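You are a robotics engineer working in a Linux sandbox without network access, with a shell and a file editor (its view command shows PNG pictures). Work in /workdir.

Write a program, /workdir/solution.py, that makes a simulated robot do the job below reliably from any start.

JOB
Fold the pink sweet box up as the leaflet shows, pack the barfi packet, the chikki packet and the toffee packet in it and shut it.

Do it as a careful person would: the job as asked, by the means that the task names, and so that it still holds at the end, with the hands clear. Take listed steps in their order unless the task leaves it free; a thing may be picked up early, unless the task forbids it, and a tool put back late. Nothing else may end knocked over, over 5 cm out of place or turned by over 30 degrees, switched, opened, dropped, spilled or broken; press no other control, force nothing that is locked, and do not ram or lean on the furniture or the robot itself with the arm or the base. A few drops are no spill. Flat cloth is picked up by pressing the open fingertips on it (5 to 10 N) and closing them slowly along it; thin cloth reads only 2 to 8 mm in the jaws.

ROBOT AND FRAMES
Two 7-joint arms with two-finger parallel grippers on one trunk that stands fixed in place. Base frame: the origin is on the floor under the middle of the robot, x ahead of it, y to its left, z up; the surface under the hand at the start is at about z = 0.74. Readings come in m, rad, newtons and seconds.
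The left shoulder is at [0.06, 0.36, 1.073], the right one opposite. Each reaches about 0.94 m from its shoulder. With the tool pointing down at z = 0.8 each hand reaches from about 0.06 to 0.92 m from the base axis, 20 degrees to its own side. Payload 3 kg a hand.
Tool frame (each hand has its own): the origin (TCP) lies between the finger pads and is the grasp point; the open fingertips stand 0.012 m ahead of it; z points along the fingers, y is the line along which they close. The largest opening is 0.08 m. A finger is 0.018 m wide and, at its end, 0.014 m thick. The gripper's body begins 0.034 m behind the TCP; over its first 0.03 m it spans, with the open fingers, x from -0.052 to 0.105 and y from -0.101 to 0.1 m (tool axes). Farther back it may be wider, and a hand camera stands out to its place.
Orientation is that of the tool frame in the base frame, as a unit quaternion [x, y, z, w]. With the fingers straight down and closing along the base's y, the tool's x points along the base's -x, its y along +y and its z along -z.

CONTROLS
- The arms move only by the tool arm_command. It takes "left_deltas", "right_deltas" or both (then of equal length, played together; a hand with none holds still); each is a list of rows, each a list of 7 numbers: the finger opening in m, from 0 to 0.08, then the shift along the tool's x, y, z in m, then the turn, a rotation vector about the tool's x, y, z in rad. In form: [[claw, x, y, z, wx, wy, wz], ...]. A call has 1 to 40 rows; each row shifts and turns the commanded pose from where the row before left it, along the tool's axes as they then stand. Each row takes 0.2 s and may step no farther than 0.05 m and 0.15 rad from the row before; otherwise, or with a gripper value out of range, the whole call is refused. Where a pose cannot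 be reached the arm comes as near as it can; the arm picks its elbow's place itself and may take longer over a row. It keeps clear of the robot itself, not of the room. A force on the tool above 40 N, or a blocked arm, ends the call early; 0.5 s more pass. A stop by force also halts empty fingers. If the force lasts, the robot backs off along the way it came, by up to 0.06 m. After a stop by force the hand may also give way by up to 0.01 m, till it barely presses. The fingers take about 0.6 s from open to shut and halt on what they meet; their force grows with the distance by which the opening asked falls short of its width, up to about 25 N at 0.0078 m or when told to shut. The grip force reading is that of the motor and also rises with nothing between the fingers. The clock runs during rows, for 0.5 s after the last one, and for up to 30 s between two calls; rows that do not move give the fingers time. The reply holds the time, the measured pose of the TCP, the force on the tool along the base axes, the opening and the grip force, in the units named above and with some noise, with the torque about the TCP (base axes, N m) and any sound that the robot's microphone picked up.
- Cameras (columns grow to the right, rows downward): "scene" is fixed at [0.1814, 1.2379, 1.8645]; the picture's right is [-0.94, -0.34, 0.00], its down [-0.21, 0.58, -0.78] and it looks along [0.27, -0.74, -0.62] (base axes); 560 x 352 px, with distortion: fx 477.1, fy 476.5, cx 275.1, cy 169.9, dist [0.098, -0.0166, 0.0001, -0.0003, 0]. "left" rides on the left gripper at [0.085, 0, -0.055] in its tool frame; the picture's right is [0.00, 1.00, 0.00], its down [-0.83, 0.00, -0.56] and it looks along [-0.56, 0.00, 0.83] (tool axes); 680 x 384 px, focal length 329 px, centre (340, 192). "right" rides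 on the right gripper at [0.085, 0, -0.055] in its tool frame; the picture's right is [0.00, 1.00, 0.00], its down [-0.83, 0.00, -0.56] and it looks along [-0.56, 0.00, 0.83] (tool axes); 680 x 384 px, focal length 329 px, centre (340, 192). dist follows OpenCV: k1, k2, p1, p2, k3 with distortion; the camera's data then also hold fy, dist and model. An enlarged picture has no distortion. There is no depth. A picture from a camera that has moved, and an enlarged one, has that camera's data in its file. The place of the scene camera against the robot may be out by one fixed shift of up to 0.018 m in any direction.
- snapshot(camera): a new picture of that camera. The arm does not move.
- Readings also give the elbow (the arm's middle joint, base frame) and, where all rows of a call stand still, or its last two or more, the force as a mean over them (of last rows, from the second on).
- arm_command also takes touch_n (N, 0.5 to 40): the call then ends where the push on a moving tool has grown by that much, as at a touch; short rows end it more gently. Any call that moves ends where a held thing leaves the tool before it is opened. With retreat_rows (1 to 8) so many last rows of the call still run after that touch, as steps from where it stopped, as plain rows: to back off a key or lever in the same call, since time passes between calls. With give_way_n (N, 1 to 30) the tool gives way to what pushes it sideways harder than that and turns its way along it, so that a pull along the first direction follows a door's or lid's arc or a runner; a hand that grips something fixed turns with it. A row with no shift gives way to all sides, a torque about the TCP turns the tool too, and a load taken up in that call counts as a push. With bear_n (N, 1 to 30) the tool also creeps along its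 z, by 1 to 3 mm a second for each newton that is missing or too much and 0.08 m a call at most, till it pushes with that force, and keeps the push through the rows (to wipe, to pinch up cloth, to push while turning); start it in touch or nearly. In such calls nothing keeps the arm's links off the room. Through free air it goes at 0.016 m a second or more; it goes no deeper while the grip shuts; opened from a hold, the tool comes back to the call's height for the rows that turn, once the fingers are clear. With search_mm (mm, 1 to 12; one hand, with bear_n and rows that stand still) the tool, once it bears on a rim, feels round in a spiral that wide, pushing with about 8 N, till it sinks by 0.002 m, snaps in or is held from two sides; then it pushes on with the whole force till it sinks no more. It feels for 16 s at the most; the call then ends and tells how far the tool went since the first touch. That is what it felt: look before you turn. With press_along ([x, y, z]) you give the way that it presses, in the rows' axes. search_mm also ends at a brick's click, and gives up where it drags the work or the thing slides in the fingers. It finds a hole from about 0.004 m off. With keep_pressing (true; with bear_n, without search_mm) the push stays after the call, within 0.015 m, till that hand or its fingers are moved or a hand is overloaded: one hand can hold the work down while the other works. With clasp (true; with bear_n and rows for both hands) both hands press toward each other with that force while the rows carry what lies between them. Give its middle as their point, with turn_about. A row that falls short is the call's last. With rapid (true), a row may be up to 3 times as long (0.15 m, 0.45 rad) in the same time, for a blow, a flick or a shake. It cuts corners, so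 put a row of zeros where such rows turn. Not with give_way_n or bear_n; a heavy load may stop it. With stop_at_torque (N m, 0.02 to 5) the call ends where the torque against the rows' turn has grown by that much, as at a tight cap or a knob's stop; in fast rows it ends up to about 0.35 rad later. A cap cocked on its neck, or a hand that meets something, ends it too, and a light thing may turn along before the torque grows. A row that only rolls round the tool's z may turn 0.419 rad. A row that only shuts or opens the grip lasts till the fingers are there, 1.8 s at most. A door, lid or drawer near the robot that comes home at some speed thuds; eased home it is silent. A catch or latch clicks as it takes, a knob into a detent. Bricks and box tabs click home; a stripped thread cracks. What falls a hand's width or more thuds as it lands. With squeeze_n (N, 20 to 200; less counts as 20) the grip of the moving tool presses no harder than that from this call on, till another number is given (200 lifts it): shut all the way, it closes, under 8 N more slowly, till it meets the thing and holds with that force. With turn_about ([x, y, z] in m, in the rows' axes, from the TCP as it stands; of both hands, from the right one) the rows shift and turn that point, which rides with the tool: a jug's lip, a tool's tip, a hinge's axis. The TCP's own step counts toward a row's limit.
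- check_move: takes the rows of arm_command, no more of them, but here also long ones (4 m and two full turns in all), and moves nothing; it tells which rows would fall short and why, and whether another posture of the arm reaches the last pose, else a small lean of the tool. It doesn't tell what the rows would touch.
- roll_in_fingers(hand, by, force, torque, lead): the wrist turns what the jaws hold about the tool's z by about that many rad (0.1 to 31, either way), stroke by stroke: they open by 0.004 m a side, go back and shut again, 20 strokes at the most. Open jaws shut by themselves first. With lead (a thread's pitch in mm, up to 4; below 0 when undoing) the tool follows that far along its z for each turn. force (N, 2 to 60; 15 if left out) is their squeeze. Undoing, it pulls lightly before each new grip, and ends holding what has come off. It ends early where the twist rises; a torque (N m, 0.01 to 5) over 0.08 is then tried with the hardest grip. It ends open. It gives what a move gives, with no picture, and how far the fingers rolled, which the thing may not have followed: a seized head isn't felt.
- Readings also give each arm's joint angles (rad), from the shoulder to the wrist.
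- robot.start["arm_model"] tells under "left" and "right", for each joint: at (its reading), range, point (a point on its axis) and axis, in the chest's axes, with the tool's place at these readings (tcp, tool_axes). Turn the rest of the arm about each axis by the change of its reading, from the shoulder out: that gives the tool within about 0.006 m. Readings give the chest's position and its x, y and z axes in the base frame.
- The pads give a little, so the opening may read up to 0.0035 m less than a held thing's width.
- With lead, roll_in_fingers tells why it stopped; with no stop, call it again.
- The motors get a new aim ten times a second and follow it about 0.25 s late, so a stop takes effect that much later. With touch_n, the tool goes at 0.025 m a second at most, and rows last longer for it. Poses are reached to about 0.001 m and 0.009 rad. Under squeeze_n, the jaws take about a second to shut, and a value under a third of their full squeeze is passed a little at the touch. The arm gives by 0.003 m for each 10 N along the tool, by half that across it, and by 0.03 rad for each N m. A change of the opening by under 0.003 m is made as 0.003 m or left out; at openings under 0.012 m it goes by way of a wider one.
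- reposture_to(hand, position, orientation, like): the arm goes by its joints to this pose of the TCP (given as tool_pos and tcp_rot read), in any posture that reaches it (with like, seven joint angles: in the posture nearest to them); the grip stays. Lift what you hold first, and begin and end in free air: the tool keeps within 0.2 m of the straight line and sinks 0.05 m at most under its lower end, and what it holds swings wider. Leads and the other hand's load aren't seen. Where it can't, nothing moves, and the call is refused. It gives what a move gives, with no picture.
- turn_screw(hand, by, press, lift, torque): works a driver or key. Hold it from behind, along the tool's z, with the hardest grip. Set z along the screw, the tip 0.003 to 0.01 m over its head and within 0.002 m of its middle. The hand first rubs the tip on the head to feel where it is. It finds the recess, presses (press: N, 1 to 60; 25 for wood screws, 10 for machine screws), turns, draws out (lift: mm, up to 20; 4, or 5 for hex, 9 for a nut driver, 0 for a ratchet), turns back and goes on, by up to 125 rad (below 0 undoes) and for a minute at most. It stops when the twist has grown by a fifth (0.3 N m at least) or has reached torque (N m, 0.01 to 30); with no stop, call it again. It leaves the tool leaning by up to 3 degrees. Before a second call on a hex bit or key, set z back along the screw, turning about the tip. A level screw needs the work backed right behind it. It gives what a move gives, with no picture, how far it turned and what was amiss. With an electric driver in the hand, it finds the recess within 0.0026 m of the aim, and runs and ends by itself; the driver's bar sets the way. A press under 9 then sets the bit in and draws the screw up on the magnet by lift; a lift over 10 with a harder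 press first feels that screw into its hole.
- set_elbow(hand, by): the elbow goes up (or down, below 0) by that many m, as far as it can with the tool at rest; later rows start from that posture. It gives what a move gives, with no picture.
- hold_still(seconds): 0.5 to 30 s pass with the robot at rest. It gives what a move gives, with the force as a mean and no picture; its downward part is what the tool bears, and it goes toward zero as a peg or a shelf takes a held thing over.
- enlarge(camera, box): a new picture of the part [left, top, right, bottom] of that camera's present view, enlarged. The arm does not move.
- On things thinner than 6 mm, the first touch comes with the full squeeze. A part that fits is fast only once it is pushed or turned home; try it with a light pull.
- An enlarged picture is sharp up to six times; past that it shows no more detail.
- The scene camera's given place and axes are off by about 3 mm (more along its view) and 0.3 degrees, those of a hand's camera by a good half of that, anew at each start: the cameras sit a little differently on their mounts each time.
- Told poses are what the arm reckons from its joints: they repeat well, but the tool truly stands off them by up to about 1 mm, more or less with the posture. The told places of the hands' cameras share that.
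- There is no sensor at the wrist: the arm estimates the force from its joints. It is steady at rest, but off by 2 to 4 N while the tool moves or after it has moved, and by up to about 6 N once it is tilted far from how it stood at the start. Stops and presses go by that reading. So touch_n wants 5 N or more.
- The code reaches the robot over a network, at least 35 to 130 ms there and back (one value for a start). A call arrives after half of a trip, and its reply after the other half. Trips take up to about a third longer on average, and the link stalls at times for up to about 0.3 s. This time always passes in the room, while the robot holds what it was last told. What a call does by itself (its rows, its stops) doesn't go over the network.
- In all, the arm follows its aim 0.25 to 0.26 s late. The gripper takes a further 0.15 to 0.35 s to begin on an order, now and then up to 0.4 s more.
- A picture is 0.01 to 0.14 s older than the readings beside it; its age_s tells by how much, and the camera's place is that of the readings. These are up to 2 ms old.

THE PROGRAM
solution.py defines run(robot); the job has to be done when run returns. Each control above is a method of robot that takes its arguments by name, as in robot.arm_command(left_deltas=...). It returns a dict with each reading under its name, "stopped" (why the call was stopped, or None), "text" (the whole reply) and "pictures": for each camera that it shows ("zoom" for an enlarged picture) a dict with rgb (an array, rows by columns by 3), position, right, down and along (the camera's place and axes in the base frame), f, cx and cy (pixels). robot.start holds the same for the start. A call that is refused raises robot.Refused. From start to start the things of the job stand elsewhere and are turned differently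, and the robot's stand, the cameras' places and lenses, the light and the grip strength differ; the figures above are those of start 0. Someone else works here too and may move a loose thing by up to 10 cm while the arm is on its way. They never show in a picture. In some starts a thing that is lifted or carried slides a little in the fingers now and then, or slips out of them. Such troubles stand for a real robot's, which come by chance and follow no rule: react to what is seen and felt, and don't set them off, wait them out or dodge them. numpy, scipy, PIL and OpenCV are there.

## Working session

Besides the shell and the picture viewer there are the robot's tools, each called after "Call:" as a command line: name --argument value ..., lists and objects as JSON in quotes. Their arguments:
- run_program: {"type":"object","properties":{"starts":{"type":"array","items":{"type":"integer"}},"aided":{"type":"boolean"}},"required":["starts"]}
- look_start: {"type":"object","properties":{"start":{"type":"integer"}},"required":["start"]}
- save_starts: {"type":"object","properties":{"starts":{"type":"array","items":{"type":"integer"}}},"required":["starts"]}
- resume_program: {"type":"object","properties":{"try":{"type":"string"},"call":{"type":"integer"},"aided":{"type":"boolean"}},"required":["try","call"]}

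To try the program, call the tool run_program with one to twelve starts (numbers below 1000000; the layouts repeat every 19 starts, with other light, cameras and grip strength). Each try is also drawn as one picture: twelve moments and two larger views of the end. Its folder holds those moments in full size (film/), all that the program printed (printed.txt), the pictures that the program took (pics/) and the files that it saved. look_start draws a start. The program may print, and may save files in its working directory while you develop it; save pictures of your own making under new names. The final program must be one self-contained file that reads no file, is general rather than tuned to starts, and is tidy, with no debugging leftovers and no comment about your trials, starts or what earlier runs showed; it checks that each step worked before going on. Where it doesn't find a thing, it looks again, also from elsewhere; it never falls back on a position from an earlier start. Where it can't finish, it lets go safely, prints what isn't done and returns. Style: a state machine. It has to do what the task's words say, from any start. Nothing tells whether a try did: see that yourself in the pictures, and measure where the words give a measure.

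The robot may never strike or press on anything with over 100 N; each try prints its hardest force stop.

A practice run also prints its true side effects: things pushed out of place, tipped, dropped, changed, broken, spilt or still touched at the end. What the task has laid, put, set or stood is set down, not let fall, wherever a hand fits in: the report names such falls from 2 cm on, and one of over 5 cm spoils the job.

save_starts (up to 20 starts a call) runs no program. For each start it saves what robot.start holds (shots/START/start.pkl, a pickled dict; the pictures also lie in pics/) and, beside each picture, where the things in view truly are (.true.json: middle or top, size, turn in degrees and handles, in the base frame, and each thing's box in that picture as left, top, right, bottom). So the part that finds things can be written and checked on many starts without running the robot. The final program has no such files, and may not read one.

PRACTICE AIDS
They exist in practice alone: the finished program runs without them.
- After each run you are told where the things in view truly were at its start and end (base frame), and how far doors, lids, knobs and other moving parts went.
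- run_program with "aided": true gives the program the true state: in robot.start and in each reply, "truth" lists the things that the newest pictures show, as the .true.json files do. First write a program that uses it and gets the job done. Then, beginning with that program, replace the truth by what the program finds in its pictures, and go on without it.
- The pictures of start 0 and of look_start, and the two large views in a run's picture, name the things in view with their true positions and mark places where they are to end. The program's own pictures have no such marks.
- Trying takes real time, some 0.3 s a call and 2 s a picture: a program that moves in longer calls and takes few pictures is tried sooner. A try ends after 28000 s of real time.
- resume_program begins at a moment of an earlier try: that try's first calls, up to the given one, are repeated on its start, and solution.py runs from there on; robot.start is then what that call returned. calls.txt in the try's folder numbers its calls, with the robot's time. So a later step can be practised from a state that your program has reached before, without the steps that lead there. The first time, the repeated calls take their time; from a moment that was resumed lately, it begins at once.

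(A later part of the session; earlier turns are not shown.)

View /workdir/start0/pics/000_scene.png

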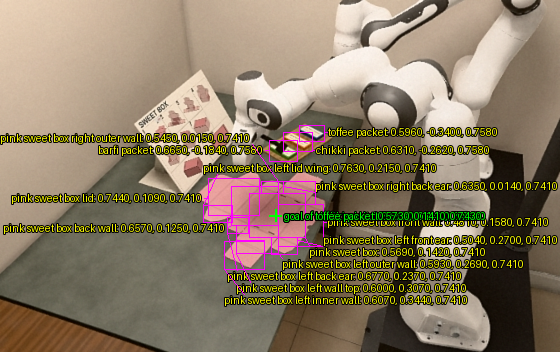

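```bash
cd /workdir; ls runs/030_start0 | head; for r in 021_start10 022_start0 023_start0 024_start0 025_start0 026_start0; do echo == $r; cut -c1-230 runs/$r/log.txt | head -60; done
```

```text
calls.txt
film
film.png
log.txt
pics
printed.txt
solution.py
== 021_start10
frame 0.5245 0.1718 2.02 11
frame 0.5244 0.1717 2.03 13
  >> stopped in row 4 (right hand): the force on the tool changed by as much as was asked; the commanded pose now lies on the row's line, as far along as the tool got
hold t=9.4 r [109.9 -55.    4.8] F[ 0.5 -1.6 23.1] g79.9 e[0 0 0]  box[0 0 2] 2 0
 in t=14.4 l [ 83.  131.9   3.1] F[-0.7  3.9  3. ] g79.4 e[0 0 0]  box[0 0 2] 2 0
 up t=17.2 l [83.3 97.6 34.4] F[-0.1  0.3  1.1] g80.0 e[0 0 0]  box[0 0 2] 2 0
 rel t=18.6 l [ 83.2 127.1  40. ] F[-0.3 -0.8  0.4] g80.0 e[0 0 0]  box[0 0 2] 2 0
 over t=25.5 l [83.5 56.5 20.4] F[-0.1  1.7  2. ] g80.0 e[0 0 0]  box[0 0 2] 2 0
 dwell t=33.1 l [83.4 56.6 20.5] F[-0.   1.7  1.9] g80.0 e[0 0 0]  box[0 0 2] 2 0
 back t=35.7 l [ 84.4 102.8  75.2] F[-0.8 -0.7  0. ] g80.0 e[0 0 0]  box[0 0 2] 2 0
end t=35.7  box[0 0 2] 2 0
later t=61.4  box[0 0 2] 2 0
== 022_start0
  >> left hand out of reach, approached as far as the arm can: row 19 (row 19: the arm is stretched; short by 0.015 m and 0.0 rad)
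 grip t=54.5 r [-54.9 -62.2  45.6] F[0.8 2.8 1.1] g3.0 e[0 0 0] F=90.1 lfe=-1.0 rfe=-1.0 box[ 0 -1  2] -11 0
tilt10 t=56.1 r [-62.6 -61.9  46.1] F[ 2.4  2.3 -0.3] g3.0 e[0 0 0] F=79.8 lfe=-1.0 box[0 0 2] -11 0
[261.   0.   2.]
tilt16 t=57.3 r [-67.1 -61.9  44.4] F[1.7 1.3 1.1] g3.0 e[0 0 0] F=74.2 lfe=-1.0 box[-1  0  2] -11 0
[261.   0.   2.]
tilt20 t=58.3 r [-70.  -61.6  44. ] F[2.2 0.6 0.6] g3.0 e[0 0 0] F=69.9 lfe=-1.0 box[-1  1  2] -11 0
[261.   1.   2.]
tilt24 t=59.4 r [-73.5 -61.8  42.5] F[ 2.6 -0.4  0.7] g3.0 e[0 0 0] F=66.2 lfe=-1.0 box[-1  0  2] -11 0
[260.   1.   2.]
== 023_start0
 grip t=52.8 r [-54.9 -61.7  46.4] F[1.5 0.6 0.9] g3.0 e[0 0 0] F=90.3 lfe=-1.0 rfe=-1.0 box[ 0 -1  1] -11 0
inclined t=60.7 l [251.1 110.1  22.1] F[-0.6  3.4 -1.1] g80.0 e[0 0 0] B=1.8 F=87.6 L=1.8 lfe=-1.0 box[ 35  -2 156] 0 34
[257.  -1.  18.]
under t=62.5 l [242.4  77.8  21.2] F[-0.7  1.8 -1.3] g80.0 e[0 0 0] B=1.8 F=87.0 L=3.1 T=0.8 lfe=-1.0 box[ 35  -2 156] 0 35
down t=67.3 r [-54.7 -62.2  47.1] F[0.7 0.7 0.7] g3.0 e[0 0 0] B=2.0 F=95.7 L=2.6 T=0.8 lfe=-1.0 ro=0.7 box[ 0 -1  7] 0 6
[258.  -2.  47.]
up t=73.2 l [ 24.8  81.2 195.9] F[7.9 7.8 1.7] g80.0 e[ 1 -1  0] B=73.8 F=106.0 L=9.3 T=-40.1 lfe=-1.0 lo=0.7 lw=19.9 rbe=-1.2 ro=2.4 box[-9  2 17] 3 17
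dwell t=77.8 l [ 24.7  81.  196. ] F[7.1 8.3 2. ] g80.0 e[ 1 -1  0] B=73.8 F=106.0 L=9.4 T=-40.2 lfe=-1.0 lo=0.7 lw=19.8 rbe=-1.2 ro=2.4 box[-9  2 17] 4 17
back t=80.5 l [181.4  76.9 150.5] F[ 0.1  2.  -1.4] g80.0 e[0 0 0] B=43.9 F=93.0 L=5.2 T=-19.7 lfe=-1.0 lo=0.7 lw=7.9 ro=0.7 box[ 0 -1  4] 0 3
off t=83.4 l [ 21.8 229.7 178.3] F[ 1.2  1.4 -2. ] g80.0 e[0 0 0] B=33.4 F=89.9 L=3.8 T=-19.7 lfe=-1.0 lo=0.5 lw=7.9 ro=0.5 box[ 0 -1  1] 0 0
== 024_start0
 grip t=52.9 r [-54.6 -61.6  46.2] F[0.9 1.3 1.1] g3.0 e[0 0 0] F=89.9 lfe=-1.0 rfe=-1.0 box[ 0 -1  2] -11 0
inclined t=61.1 l [255.4 111.2  21.4] F[ 1.3  1.7 -1.5] g80.0 e[0 0 0] B=1.7 F=87.4 L=1.8 lfe=-1.0 box[ 35  -1 157] 0 34
[257.   1.  18.]
under t=62.9 l [247.8  78.   21.1] F[-1.   2.1 -1.9] g80.0 e[0 0 0] B=1.8 F=87.3 L=2.2 lfe=-1.0 box[ 36  -1 156] -1 35
down t=67.7 r [-54.5 -62.2  47. ] F[0.  1.1 0.8] g3.0 e[0 0 0] B=2.0 F=95.8 L=2.2 lfe=-1.0 ro=0.5 box[ 0 -1  7] 0 6
[258.  -2.  46.]
  >> stopped in row 4 (right hand): the force on the tool changed by as much as was asked; the commanded pose now lies on the row's line, as far along as the tool got
hold t=79.1 r [-19.7 -70.2   4.5] F[-0.7 -2.  19.7] g0.0 e[ 0 -1  0] F=82.7 lfe=-1.0 box[ 2 -4  1] -1 0
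up t=83.2 l [ 20.2  76.7 197.3] F[ 1.   2.  -0.9] g80.0 e[0 0 0] F=82.7 lfe=-1.0 box[ 2 -4  1] -1 0
dwell t=87.8 l [ 20.4  76.4 197.4] F[ 0.8  1.9 -0.8] g80.0 e[0 0 0] F=82.7 lfe=-1.0 box[ 2 -4  1] -1 0
back t=90.4 l [184.6  77.4 153.7] F[ 0.4  1.7 -2.5] g80.0 e[0 0 0] F=82.7 lfe=-1.0 box[ 2 -4  1] -1 0
off t=93.8 l [ 20.9 229.9 178.2] F[0.4 2.2 0.8] g80.0 e[0 0 0] F=82.7 lfe=-1.0 box[ 2 -4  1] -1 0
  >> stopped in row 4 (left hand): the force on the tool changed by as much as was asked; the commanded pose now lies on the row's line, as far along as the tool got
hold t=104.5 l [  1.4 200.1   3.2] F[ 0.6  0.7 23.4] g80.0 e[0 0 0] F=82.7 lfe=-1.0 box[ 0 -4  2] -1 0
  >> right hand out of reach, approached as far as the arm can: row 7 (row 7: the arm is stretched; short by 0.019 m and 0.087 rad)
behind t=106.6 r [133.  -64.  289.6] F[0.8 0.7 1.1] g0.0 e[0 0 0] F=82.7 box[ 0 -4  2] -1 0
  >> right hand out of reach, approached as far as the arm can: row 1 (row 1: the arm is stretched; short by 0.015 m and 0.087 rad)
over t=107.4 r [133.6 -63.2 286.3] F[0.7 0.3 1.7] g0.0 e[0 0 0] F=82.7 box[ 0 -4  2] -1 0
slid t=113.1 r [ 17.6 -15.5  46.5] F[-1.3  1.   1. ] g0.0 e[0 0 0] F=82.7 box[ 0 -4  2] -1 0
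press135 t=114.1 r [ 15.  -15.6  43.4] F[-0.8  1.5  1.7] g0.0 e[0 0 0] F=82.7 box[ 0 -4  2] -1 0
press140 t=115.1 r [ 11.1 -15.4  40.4] F[-0.1  1.3  2.2] g0.0 e[0 0 0] F=82.7 box[ 0 -4  2] -1 0
press144 t=116.0 r [  8.4 -15.4  36.7] F[0.2 1.8 0.9] g0.0 e[0 0 0] F=82.7 box[ 0 -4  2] -1 0
dwell t=123.6 r [  8.5 -15.6  36.5] F[-0.1  1.9  0.8] g0.0 e[0 0 0] F=82.7 box[ 0 -4  2] -1 0
  >> right hand out of reach, approached as far as the arm can: row 21 (row 21: the arm is stretched; short by 0.014 m and 0.017 rad)
back t=128.6 r [ 98.3 -16.2 214.4] F[-0.1 -0.1  1.6] g0.0 e[0 0 0] F=82.7 box[ 0 -4  2] -1 0
  >> right hand out of reach, approached as far as the arm can: row 1 (row 1: the arm is stretched; short by 0.032 m and 0.017 rad)
off t=129.4 r [ 98.5 -16.4 215.7] F[0.  0.6 0.1] g0.0 e[0 0 0] F=82.6 box[ 0 -4  2] -1 0
== 025_start0
 grip t=52.8 r [-54.9 -61.7  46.4] F[1.5 0.6 0.9] g3.0 e[0 0 0] F=90.3 lfe=-1.0 rfe=-1.0 box[ 0 -1  1] -11 0
inclined t=60.9 l [255.1 109.7  21.8] F[0.2 0.9 0.8] g80.0 e[0 0 0] B=1.8 F=87.5 L=1.8 lfe=-1.0 box[ 35  -1 157] 0 34
[257.   0.  18.]
under t=62.7 l [247.8  76.6  21.8] F[-0.9  1.9 -1.1] g80.0 e[0 0 0] B=1.8 F=87.6 L=2.0 T=0.9 lfe=-1.0 box[ 36  -2 156] -1 34
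down t=67.6 r [-54.8 -61.5  47. ] F[-0.1  1.   1.4] g3.0 e[0 0 0] B=2.4 F=99.7 L=2.0 T=0.9 lfe=-1.0 ro=0.5 box[-1 -1 11] 0 10
[254.  -1.  70.]
  >> stopped in row 4 (right hand): the force on the tool changed by as much as was asked; the commanded pose now lies on the row's line, as far along as the tool got
hold t=79.0 r [-18.4 -69.2   4.5] F[ 1.7  1.  17.1] g0.0 e[ 0 -1  0] B=12.6 F=82.5 L=9.0 T=1.5 lfe=-1.0 rbe=1.4 ro=0.7 box[ 1 -2  1] 0 0
  >> the right wrist leant on something, up to 5 N
up t=83.0 l [  4.6  77.  197.5] F[4.4 2.5 5. ] g79.0 e[0 0 0] B=91.3 F=82.1 L=12.0 T=2.7 lfe=-1.0 rbe=1.4 rw=-16.2 box[-10  -4   1] 8 0
dwell t=87.5 l [  4.6  77.2 197.4] F[3.8 2.3 5. ] g79.0 e[0 0 0] B=91.3 F=82.1 L=12.0 T=2.7 lfe=-1.0 rbe=1.4 rw=-16.1 box[-10  -4   1] 8 0
back t=90.2 l [171.   75.9 165.6] F[ 0.2  2.  -1. ] g80.0 e[0 0 0] B=49.6 F=82.1 L=1.4 T=1.6 lfe=-1.0 rbe=1.4 rw=-4.7 box[-10  -4   1] 8 0
off t=93.7 l [131.4 228.1 269.9] F[0.2 2.2 0.1] g80.0 e[0 0 0] B=44.8 F=82.1 L=0.8 T=1.4 lfe=-1.0 rbe=1.4 rw=-4.6 box[-10  -4   1] 8 0
  >> stopped in row 4 (right hand): the force on the tool changed by as much as was asked; the commanded pose now lies on the row's line, as far along as the tool got
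hold t=105.2 r [   0.6 -199.3    1.4] F[-1.4 -1.3 24.7] g79.3 e[ 0 -1  0] B=44.5 F=82.1 L=0.8 T=1.4 lfe=-1.0 rbe=1.4 rw=-4.6 box[-11  -4   2] 8 0
behind t=109.1 l [215.8  15.  178.9] F[1.  2.4 0.5] g0.0 e[0 0 0] B=44.5 F=82.1 L=0.8 T=1.4 rbe=1.4 rw=-4.6 box[-11  -4   2] 8 0
over t=114.1 l [-56.   14.4 190.3] F[1.6 0.7 0.9] g0.0 e[0 0 0] B=44.5 F=82.1 L=0.8 T=1.4 lfe=-1.0 rbe=1.4 rw=-4.6 box[-11  -4   2] 8 0
slid t=117.2 l [17.6 14.9 46.4] F[-0.2  1.1  0.9] g0.0 e[0 0 0] B=33.5 F=82.1 T=1.3 lfe=-1.0 rbe=1.4 rw=-4.6 box[-11  -4   2] 8 0
press135 t=118.1 l [14.5 15.5 43.2] F[0.1 0.4 1.4] g0.0 e[0 0 0] B=33.3 F=82.1 T=1.3 lfe=-1.0 rbe=1.4 rw=-4.6 box[-11  -4   2] 8 0
press140 t=119.1 l [11.1 14.7 40.3] F[2.7 0.4 0.4] g0.0 e[0 0 0] B=32.9 F=82.1 lfe=-1.0 rbe=1.4 rw=-4.6 box[-11  -4   2] 8 0
press144 t=120.0 l [ 8.8 15.3 36.8] F[ 1.   1.4 -0.5] g0.0 e[0 0 0] B=32.2 F=82.1 lfe=-1.0 rbe=1.4 rw=-4.6 box[-11  -4   2] 8 0
dwell t=127.6 l [ 8.8 15.3 36.8] F[ 1.2  1.2 -0.6] g0.0 e[0 0 0] B=32.2 F=82.1 lfe=-1.0 rbe=1.4 rw=-4.6 box[-11  -4   2] 8 0
back t=132.6 l [120.3  13.8 208.7] F[0.4 0.6 1.7] g0.0 e[0 1 0] B=32.9 F=82.1 T=1.3 lfe=-1.0 rbe=1.4 rw=-4.6 box[-11  -4   2] 8 0
off t=133.6 l [131.3  14.5 269.2] F[0.2 0.1 0.6] g0.0 e[0 1 0] B=32.9 F=82.1 T=1.3 rbe=1.4 rw=-4.6 box[-11  -4   2] 8 0
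== 026_start0
 grip t=52.8 r [-54.9 -61.7  46.4] F[1.5 0.6 0.9] g3.0 e[0 0 0] F=90.3 lfe=-1.0 rfe=-1.0 box[ 0 -1  1] -11 0
inclined t=60.9 l [255.1 109.7  21.8] F[0.2 0.9 0.8] g80.0 e[0 0 0] B=1.8 F=87.5 L=1.8 lfe=-1.0 box[ 35  -1 157] 0 34
[257.   0.  18.]
under t=62.7 l [247.8  76.6  21.8] F[-0.9  1.9 -1.1] g80.0 e[0 0 0] B=1.8 F=87.6 L=2.0 T=0.9 lfe=-1.0 box[ 36  -2 156] -1 34
down t=67.6 r [-54.8 -61.5  47. ] F[-0.1  1.   1.4] g3.0 e[0 0 0] B=2.4 F=99.7 L=2.0 T=0.9 lfe=-1.0 ro=0.5 box[-1 -1 11] 0 10
[254.  -1.  70.]
  >> stopped in row 4 (right hand): the force on the tool changed by as much as was asked; the commanded pose now lies on the row's line, as far along as the tool got
hold t=78.9 r [-24.  -69.6   4.5] F[ 0.4 -1.3 17.7] g0.0 e[0 0 0] B=12.6 F=82.5 L=8.9 T=1.5 lfe=-1.0 ro=0.7 box[ 2 -3  2] 0 0
up t=82.7 l [ 27.7  75.9 200.4] F[ 0.6  1.7 -0.3] g79.8 e[0 0 0] B=93.4 F=82.5 L=8.8 T=1.8 lfe=-1.0 ro=0.6 box[ 1 -3  1] 0 0
dwell t=87.2 l [ 27.8  75.7 200.3] F[ 0.6  2.  -0.5] g79.8 e[0 0 0] B=93.5 F=82.5 L=8.6 T=1.8 lfe=-1.0 ro=0.6 box[ 1 -3  1] 0 0
back t=89.9 l [190.1  76.1 149.3] F[-0.3  1.3 -1.5] g80.0 e[0 0 0] B=47.1 F=82.5 L=1.0 T=1.4 lfe=-1.0 ro=0.6 box[ 1 -3  1] 0 0
off t=92.8 l [131.4 228.7 269.9] F[ 1.1  1.4 -0.7] g80.0 e[0 0 0] B=46.1 F=82.5 L=0.9 T=1.4 lfe=-1.0 ro=0.6 box[ 1 -3  1] 0 0
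  >> stopped in row 4 (right hand): the force on the tool changed by as much as was asked; the commanded pose now lies on the row's line, as far along as the tool got
hold t=102.8 r [   1.6 -199.5    3.1] F[-0.9 -1.9 24.8] g80.0 e[0 0 0] B=45.6 F=82.5 L=0.7 T=1.4 lfe=-1.0 box[ 0 -3  2] 0 0
behind t=106.6 l [255.9  15.7 126.3] F[0.  0.7 1.5] g0.0 e[0 0 0] B=45.6 F=82.5 L=0.7 T=1.4 box[ 0 -3  2] 0 0
over t=111.6 l [-56.   14.7 188.5] F[2.7 0.1 0.8] g0.0 e[0 0 0] B=116.1 F=82.5 L=6.6 T=1.4 lfe=-1.0 rfe=-1.0 box[ 0 -3  2] 0 0
slid t=114.7 l [18.4 15.6 46. ] F[2.  0.3 4.3] g0.0 e[0 0 0] B=129.9 F=82.5 L=0.6 T=0.8 lfe=-1.0 rfe=-1.0 box[ 0 -3  2] 0 0
press135 t=115.6 l [15.2 15.5 43.1] F[4.3 0.7 3.6] g0.0 e[0 0 0] B=134.3 F=82.5 L=0.6 T=0.8 lfe=-1.0 rfe=-1.0 box[ 0 -3  2] 0 0
press140 t=116.6 l [12.8 15.4 41. ] F[ 4.4 -0.1  5.4] g0.0 e[0 0 0] B=137.3 F=82.5 L=0.6 T=0.8 lbe=-2.2 lfe=-1.0 rbe=-2.2 rfe=-1.0 box[ 0 -3  2] 0 0
press144 t=117.6 l [11.2 15.7 38.9] F[6.  2.2 9. ] g0.0 e[0 0 0] B=139.8 F=82.5 L=0.6 T=0.8 lbe=-5.8 lfe=-1.0 rbe=-5.8 rfe=-1.0 box[ 0 -3  1] 0 0
dwell t=125.1 l [10.  15.7 37.9] F[3.6 2.2 7.4] g0.0 e[1 0 0] B=141.4 F=82.5 L=0.6 T=0.8 lbe=-10.9 lfe=-1.0 rbe=-10.9 box[ 0 -3  1] 0 0
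back t=130.2 l [120.1  14.5 207.3] F[-0.4  1.   1.3] g0.0 e[0 0 0] B=81.8 F=82.5 L=1.4 T=0.8 lbe=-0.6 lfe=-1.0 rbe=-0.6 box[-1 -3  2] 0 0
off t=131.3 l [130.4  15.  268. ] F[-0.7  1.  -0.5] g0.0 e[0 0 0] B=81.8 F=82.5 L=1.4 T=0.8 rbe=-0.6 rfe=-1.0 box[-1 -3  2] 0 0
```

```bash
cd /workdir; for r in 019 020 026 027 028 029 030 031 032 033 034 035; do echo == $r; sed -n '/^def run(robot)/,$p' runs/${r}_start0/solution.py | cut -c1-220; done
```

```text
== 019
def run(robot):
    A=Arms(robot); true_frame(A)
    A.cmd['right']=A.W((133,-56,-5),ori(-90,(0,-15)))
    rise(A,'right',130)
    A.go('left',(-60,150,130),ori(90))
    grip_front(A,-1)
    front_ear(A,1)
    A.snap('scene'); A.show('','right')
    A.go('left',(0,250,150),ori(180))
    edge_lift(A,'left',(0,167),(0,1),72.3,ori(180),N=8,top=64,dl=0.35,g=0.065)
    A.snap('scene'); A.show('','right')
    n=np.array([0,1,0.]); R=ori(180); pt=lead(R,n,0.065)
    A.path('left',[((0,248,30),R),((0,248,1.5),R)],pt=pt,step=0.01)
    press(A,'left',5,-n,rows=6); A.show(' in','left',pt)
    A.path('left',[((0,236,15),R),((0,231,30),tilt(R,n,4))],pt=pt,step=0.005); A.show(' up','left',pt)
    up,over=side_path(1)
    for p,R,g in up+over:
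        A.go('left',p,R,g,step=0.008); A.show(' roll','left')
    A.snap('scene'); A.snap('right')
    for g in (22,16,12,0):
        A.go('left',(-4,90,38),ori(180),g/1000,step=0.003); A.last=robot.hold_still(seconds=1); A.show(f' shut{g}','left')
    A.snap('right')
    A.go('left',(-4,90,38),ori(180),0.03);A.last=robot.hold_still(seconds=1); A.show(' open','left')
    A.snap('right')
== 020
def run(robot):
    A=Arms(robot); A.setbox(0.5691,0.1417,-11.28); A.grip['left']=0.028; A.grip['right']=0
    n=np.array([0,1,0.])
    def trail_at(v,z,lam,g,gc=None):
        R=tilt(ori(180),n,lam); y=R[:,1]
        return np.array([-4,v,z])-y*g/2,R,(g if gc is None else gc)/1000
    A.go('left',*trail_at(95,38,0,34),step=0.003)
    A.go('left',*trail_at(95,27.5,0,34),step=0.003); A.show(' low','left')
    for g in (24,20,16,12,8):
        A.go('left',*trail_at(94,27.5,0,g),step=0.003); A.last=robot.hold_still(seconds=0.5); A.show(f' shut{g}','left')
    A.go('left',*trail_at(94,27.5,0,10,0),step=0.003); A.show(f' shut','left')
    A.snap('right')
    for lam in (4,8,12,6,0):
        A.go('left',*trail_at(94,28+lam*1.0,lam,10,0),step=0.003); A.show(f' lam{lam}','left')
    A.go('left',*trail_at(100,32,0,30));A.last=robot.hold_still(seconds=1); A.show(' open','left')
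    A.snap('right')
== 026
def run(robot):
    A=Arms(robot); A.setbox(0.5691,0.1417,-11.28); A.grip['left']=0.08; A.grip['right']=0.08
    rise(A,'left',130); rise(A,'right',130)
    A.go('left',(-20,230,160),ori(180,(0,20)))
    raise_back(A,(0.535,0.15,0))
    overfold_back(A)
== 027
def run(robot):
    A=Arms(robot); A.setbox(0.535,0.15,0); A.grip['left']=0; A.grip['right']=0.08
    R=ori(0,(20,0)); pt=(-9,0,12.6); v=15
    def at(a,r,w=1.4): return (54+r*np.cos(D(a))+w*np.sin(D(a)),v,1.4+r*np.sin(D(a))-w*np.cos(D(a)))
    fwd=[(at(a,218),ori(0,(np.clip(a/4-10,0,20),0))) for a in range(41,122,8)]+[(at(121+9*k,218-160*k),R) for k in (0.25,0.5,0.75,1)]
    A.go('left',at(150,58),R,pt=pt,step=0.003); A.show('press','left',pt)
    A.last=A.r.hold_still(seconds=7); A.snap('scene'); A.show('dwell','left',pt)
    A.path('left',[(at(130,58),R)]+fwd[:3:-1],pt=pt,step=0.025); A.show('back','left',pt)
    A.path('left',[(np.add(fwd[4][0],(10,0,60)),fwd[4][1]),((60,200,290),ori(60)),((-80,220,150),ori(90))],pt=pt)
    rise(A,'right',130); A.go('right',(-55,-90,130),ori(-90,(0,-18))); A.snap('scene'); A.snap('left'); true_frame(A)
    grip_front(A,-1,N=0); move_box(A,'right',(0.585,0.15,0))
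    front_ear(A,1); A.snap('left')
    back_ear(A,1); A.snap('left'); A.snap('scene'); A.show('end')
== 028
def run(robot):
    A=Arms(robot); A.setbox(0.535,0.15,0); A.grip['left']=0; A.grip['right']=0.08
    R=ori(0,(20,0)); pt=(-9,0,12.6); v=15
    def at(a,r,w=1.4): return (54+r*np.cos(D(a))+w*np.sin(D(a)),v,1.4+r*np.sin(D(a))-w*np.cos(D(a)))
    fwd=[(at(a,218),ori(0,(np.clip(a/4-10,0,20),0))) for a in range(41,122,8)]+[(at(121+9*k,218-160*k),R) for k in (0.25,0.5,0.75,1)]
    A.go('left',at(145.5,58),R,pt=pt,step=0.003); A.show('press','left',pt)
    A.last=A.r.hold_still(seconds=7); A.snap('scene'); A.show('dwell','left',pt)
    A.path('left',[(at(130,58),R)]+fwd[:3:-1],pt=pt,step=0.025); A.show('back','left',pt)
    A.path('left',[(np.add(fwd[4][0],(10,0,60)),fwd[4][1]),((60,200,290),ori(60)),((-80,220,150),ori(90))],pt=pt)
    rise(A,'right',130); A.go('right',(-55,-90,130),ori(-90,(0,-18))); A.snap('scene'); A.snap('left'); true_frame(A)
    grip_front(A,-1,N=0); move_box(A,'right',(0.585,0.15,0))
    front_ear(A,1); A.snap('left')
    back_ear(A,1,top=142,ub=61); A.snap('left'); A.snap('scene'); A.show('end')
== 029
def run(robot):
    A=Arms(robot); A.setbox(0.585,0.15,0); A.grip['left']=0; A.grip['right']=0
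    back_ear(A,1); A.go('left',(-70,130,120),ori(90)); front_ear(A,1); A.snap('left')
    A.go('left',(-55,120,130),ori(90,(0,18)))
    drop_front(A,-1); A.go('right',(-40,-170,140),ori(-90,(0,-18))); A.snap('scene'); A.snap('right'); A.show('swap')
    grip_front(A,1)
    back_ear(A,-1); A.go('right',(-70,-130,120),ori(-90)); front_ear(A,-1); A.snap('right')
    pull_back(A,-1); A.snap('scene'); A.snap('left'); A.show('ears')
    roll(A,-1); A.snap('left'); A.snap('right'); A.snap('scene'); A.show('end')
== 030
def run(robot):
    A=Arms(robot); A.setbox(0.585,0.15,0); A.grip['left']=0; A.grip['right']=0.03
    back_ear(A,-1,top=151); A.go('right',(-70,-130,120),ori(-90)); front_ear(A,-1); A.snap('right')
    pull_back(A,-1); A.snap('scene'); A.snap('left'); A.show('ears')
    roll(A,-1); A.snap('left'); A.snap('right'); A.snap('scene'); A.show('end')
== 031
def run(robot):
    A=Arms(robot); A.setbox(0.585,0.15,0); A.grip['left']=0; A.grip['right']=0.024
    seat(A,-1); A.snap('left')
    A.go('right',(-55,-110,130),ori(-90,(0,-18)),0.045)
    drop_front(A,1); A.go('left',(-40,170,140),ori(120)); A.snap('scene'); A.snap('right'); A.show('swap')
    grip_front(A,-1)
    roll(A,1); seat(A,1); A.snap('right'); A.snap('left')
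    drop_front(A,-1); A.run({'left':[(*A.W((-50,300,250),ori(180)),0.08)],'right':[(*A.W((-50,-250,250),ori(180)),0.08)]}); A.snap('scene'); A.zoom('scene',(20,0,70),0.2); A.show('end')
== 032
def run(robot):
    A=Arms(robot); A.setbox(0.585,0.15,0); A.grip['left']=0; A.grip['right']=0
    open_lid(A)
    drop_front(A,-1); A.run({'left':[(*A.W((-50,300,250),ori(180)),0.08)],'right':[(*A.W((-50,-250,250),ori(180)),0.08)]}); A.zoom('scene',(20,0,70),0.25); A.show('end')
== 033
def run(robot):
    A=Arms(robot); A.setbox(0.5845,0.149,0); A.grip['left']=0; A.grip['right']=0
    A.go('left',(-20,150,140),ori(150))
    wing(A,1)
    A.go('left',(-70,130,190),ori(90,(0,8)))
    drop_front(A,-1); A.go('right',(-70,-170,170),ori(-90,(0,-18)))
    A.go('left',(-65,25,180),ori(90,(0,8)))
    grip_front(A,1,v=25,lean=8)
    wing(A,-1)
    A.go('right',(-70,-150,190),ori(-90,(0,-8)))
    drop_front(A,1); A.path('left',[((-65,25,190),ori(90,(0,8))),((-65,170,200),ori(90,(0,8)))])
    A.go('right',(-65,-33,180),ori(-90,(0,-8)))
    grip_front(A,-1,v=33,lean=8)
    flap(A)
    A.go('left',(0,300,280),ori(120))
    drop_front(A,-1); A.go('right',(-60,-40,200),ori(-90)); A.go('right',(-50,-250,250),ori(180)); A.zoom('scene',(20,0,70),0.25); A.show('end')
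== 034
def run(robot):
    A=Arms(robot); A.setbox(0.5835,0.1485,0); A.grip['left']=0; A.grip['right']=0.03
    wing(A,-1,top=158)
    A.go('right',(-70,-150,190),ori(-90,(0,-8))); A.show('','right')
    drop_front(A,1); A.path('left',[((-65,25,190),ori(90,(0,8))),((-65,170,200),ori(90,(0,8)))])
    A.go('right',(-65,-33,180),ori(-90,(0,-8)))
    grip_front(A,-1,v=33,lean=8)
    flap(A)
    A.go('left',(0,300,280),ori(120))
    drop_front(A,-1); A.go('right',(-60,-40,200),ori(-90)); A.go('right',(-50,-250,250),ori(180)); A.zoom('scene',(20,0,70),0.25); A.show('end','right')
== 035
def run(robot):
    A=Arms(robot); A.setbox(0.5835,0.1495,0); A.grip['left']=0.04; A.grip['right']=0.03
    pack(A,'barfi',54,40,16,37)
    pack(A,'chikki',46,0,0,36)
    pack(A,'toffee',50,0,0,43)
    A.go('left',(0,400,280),ori(120)); A.zoom('scene',(20,0,70),0.25); A.show('end','right')
```

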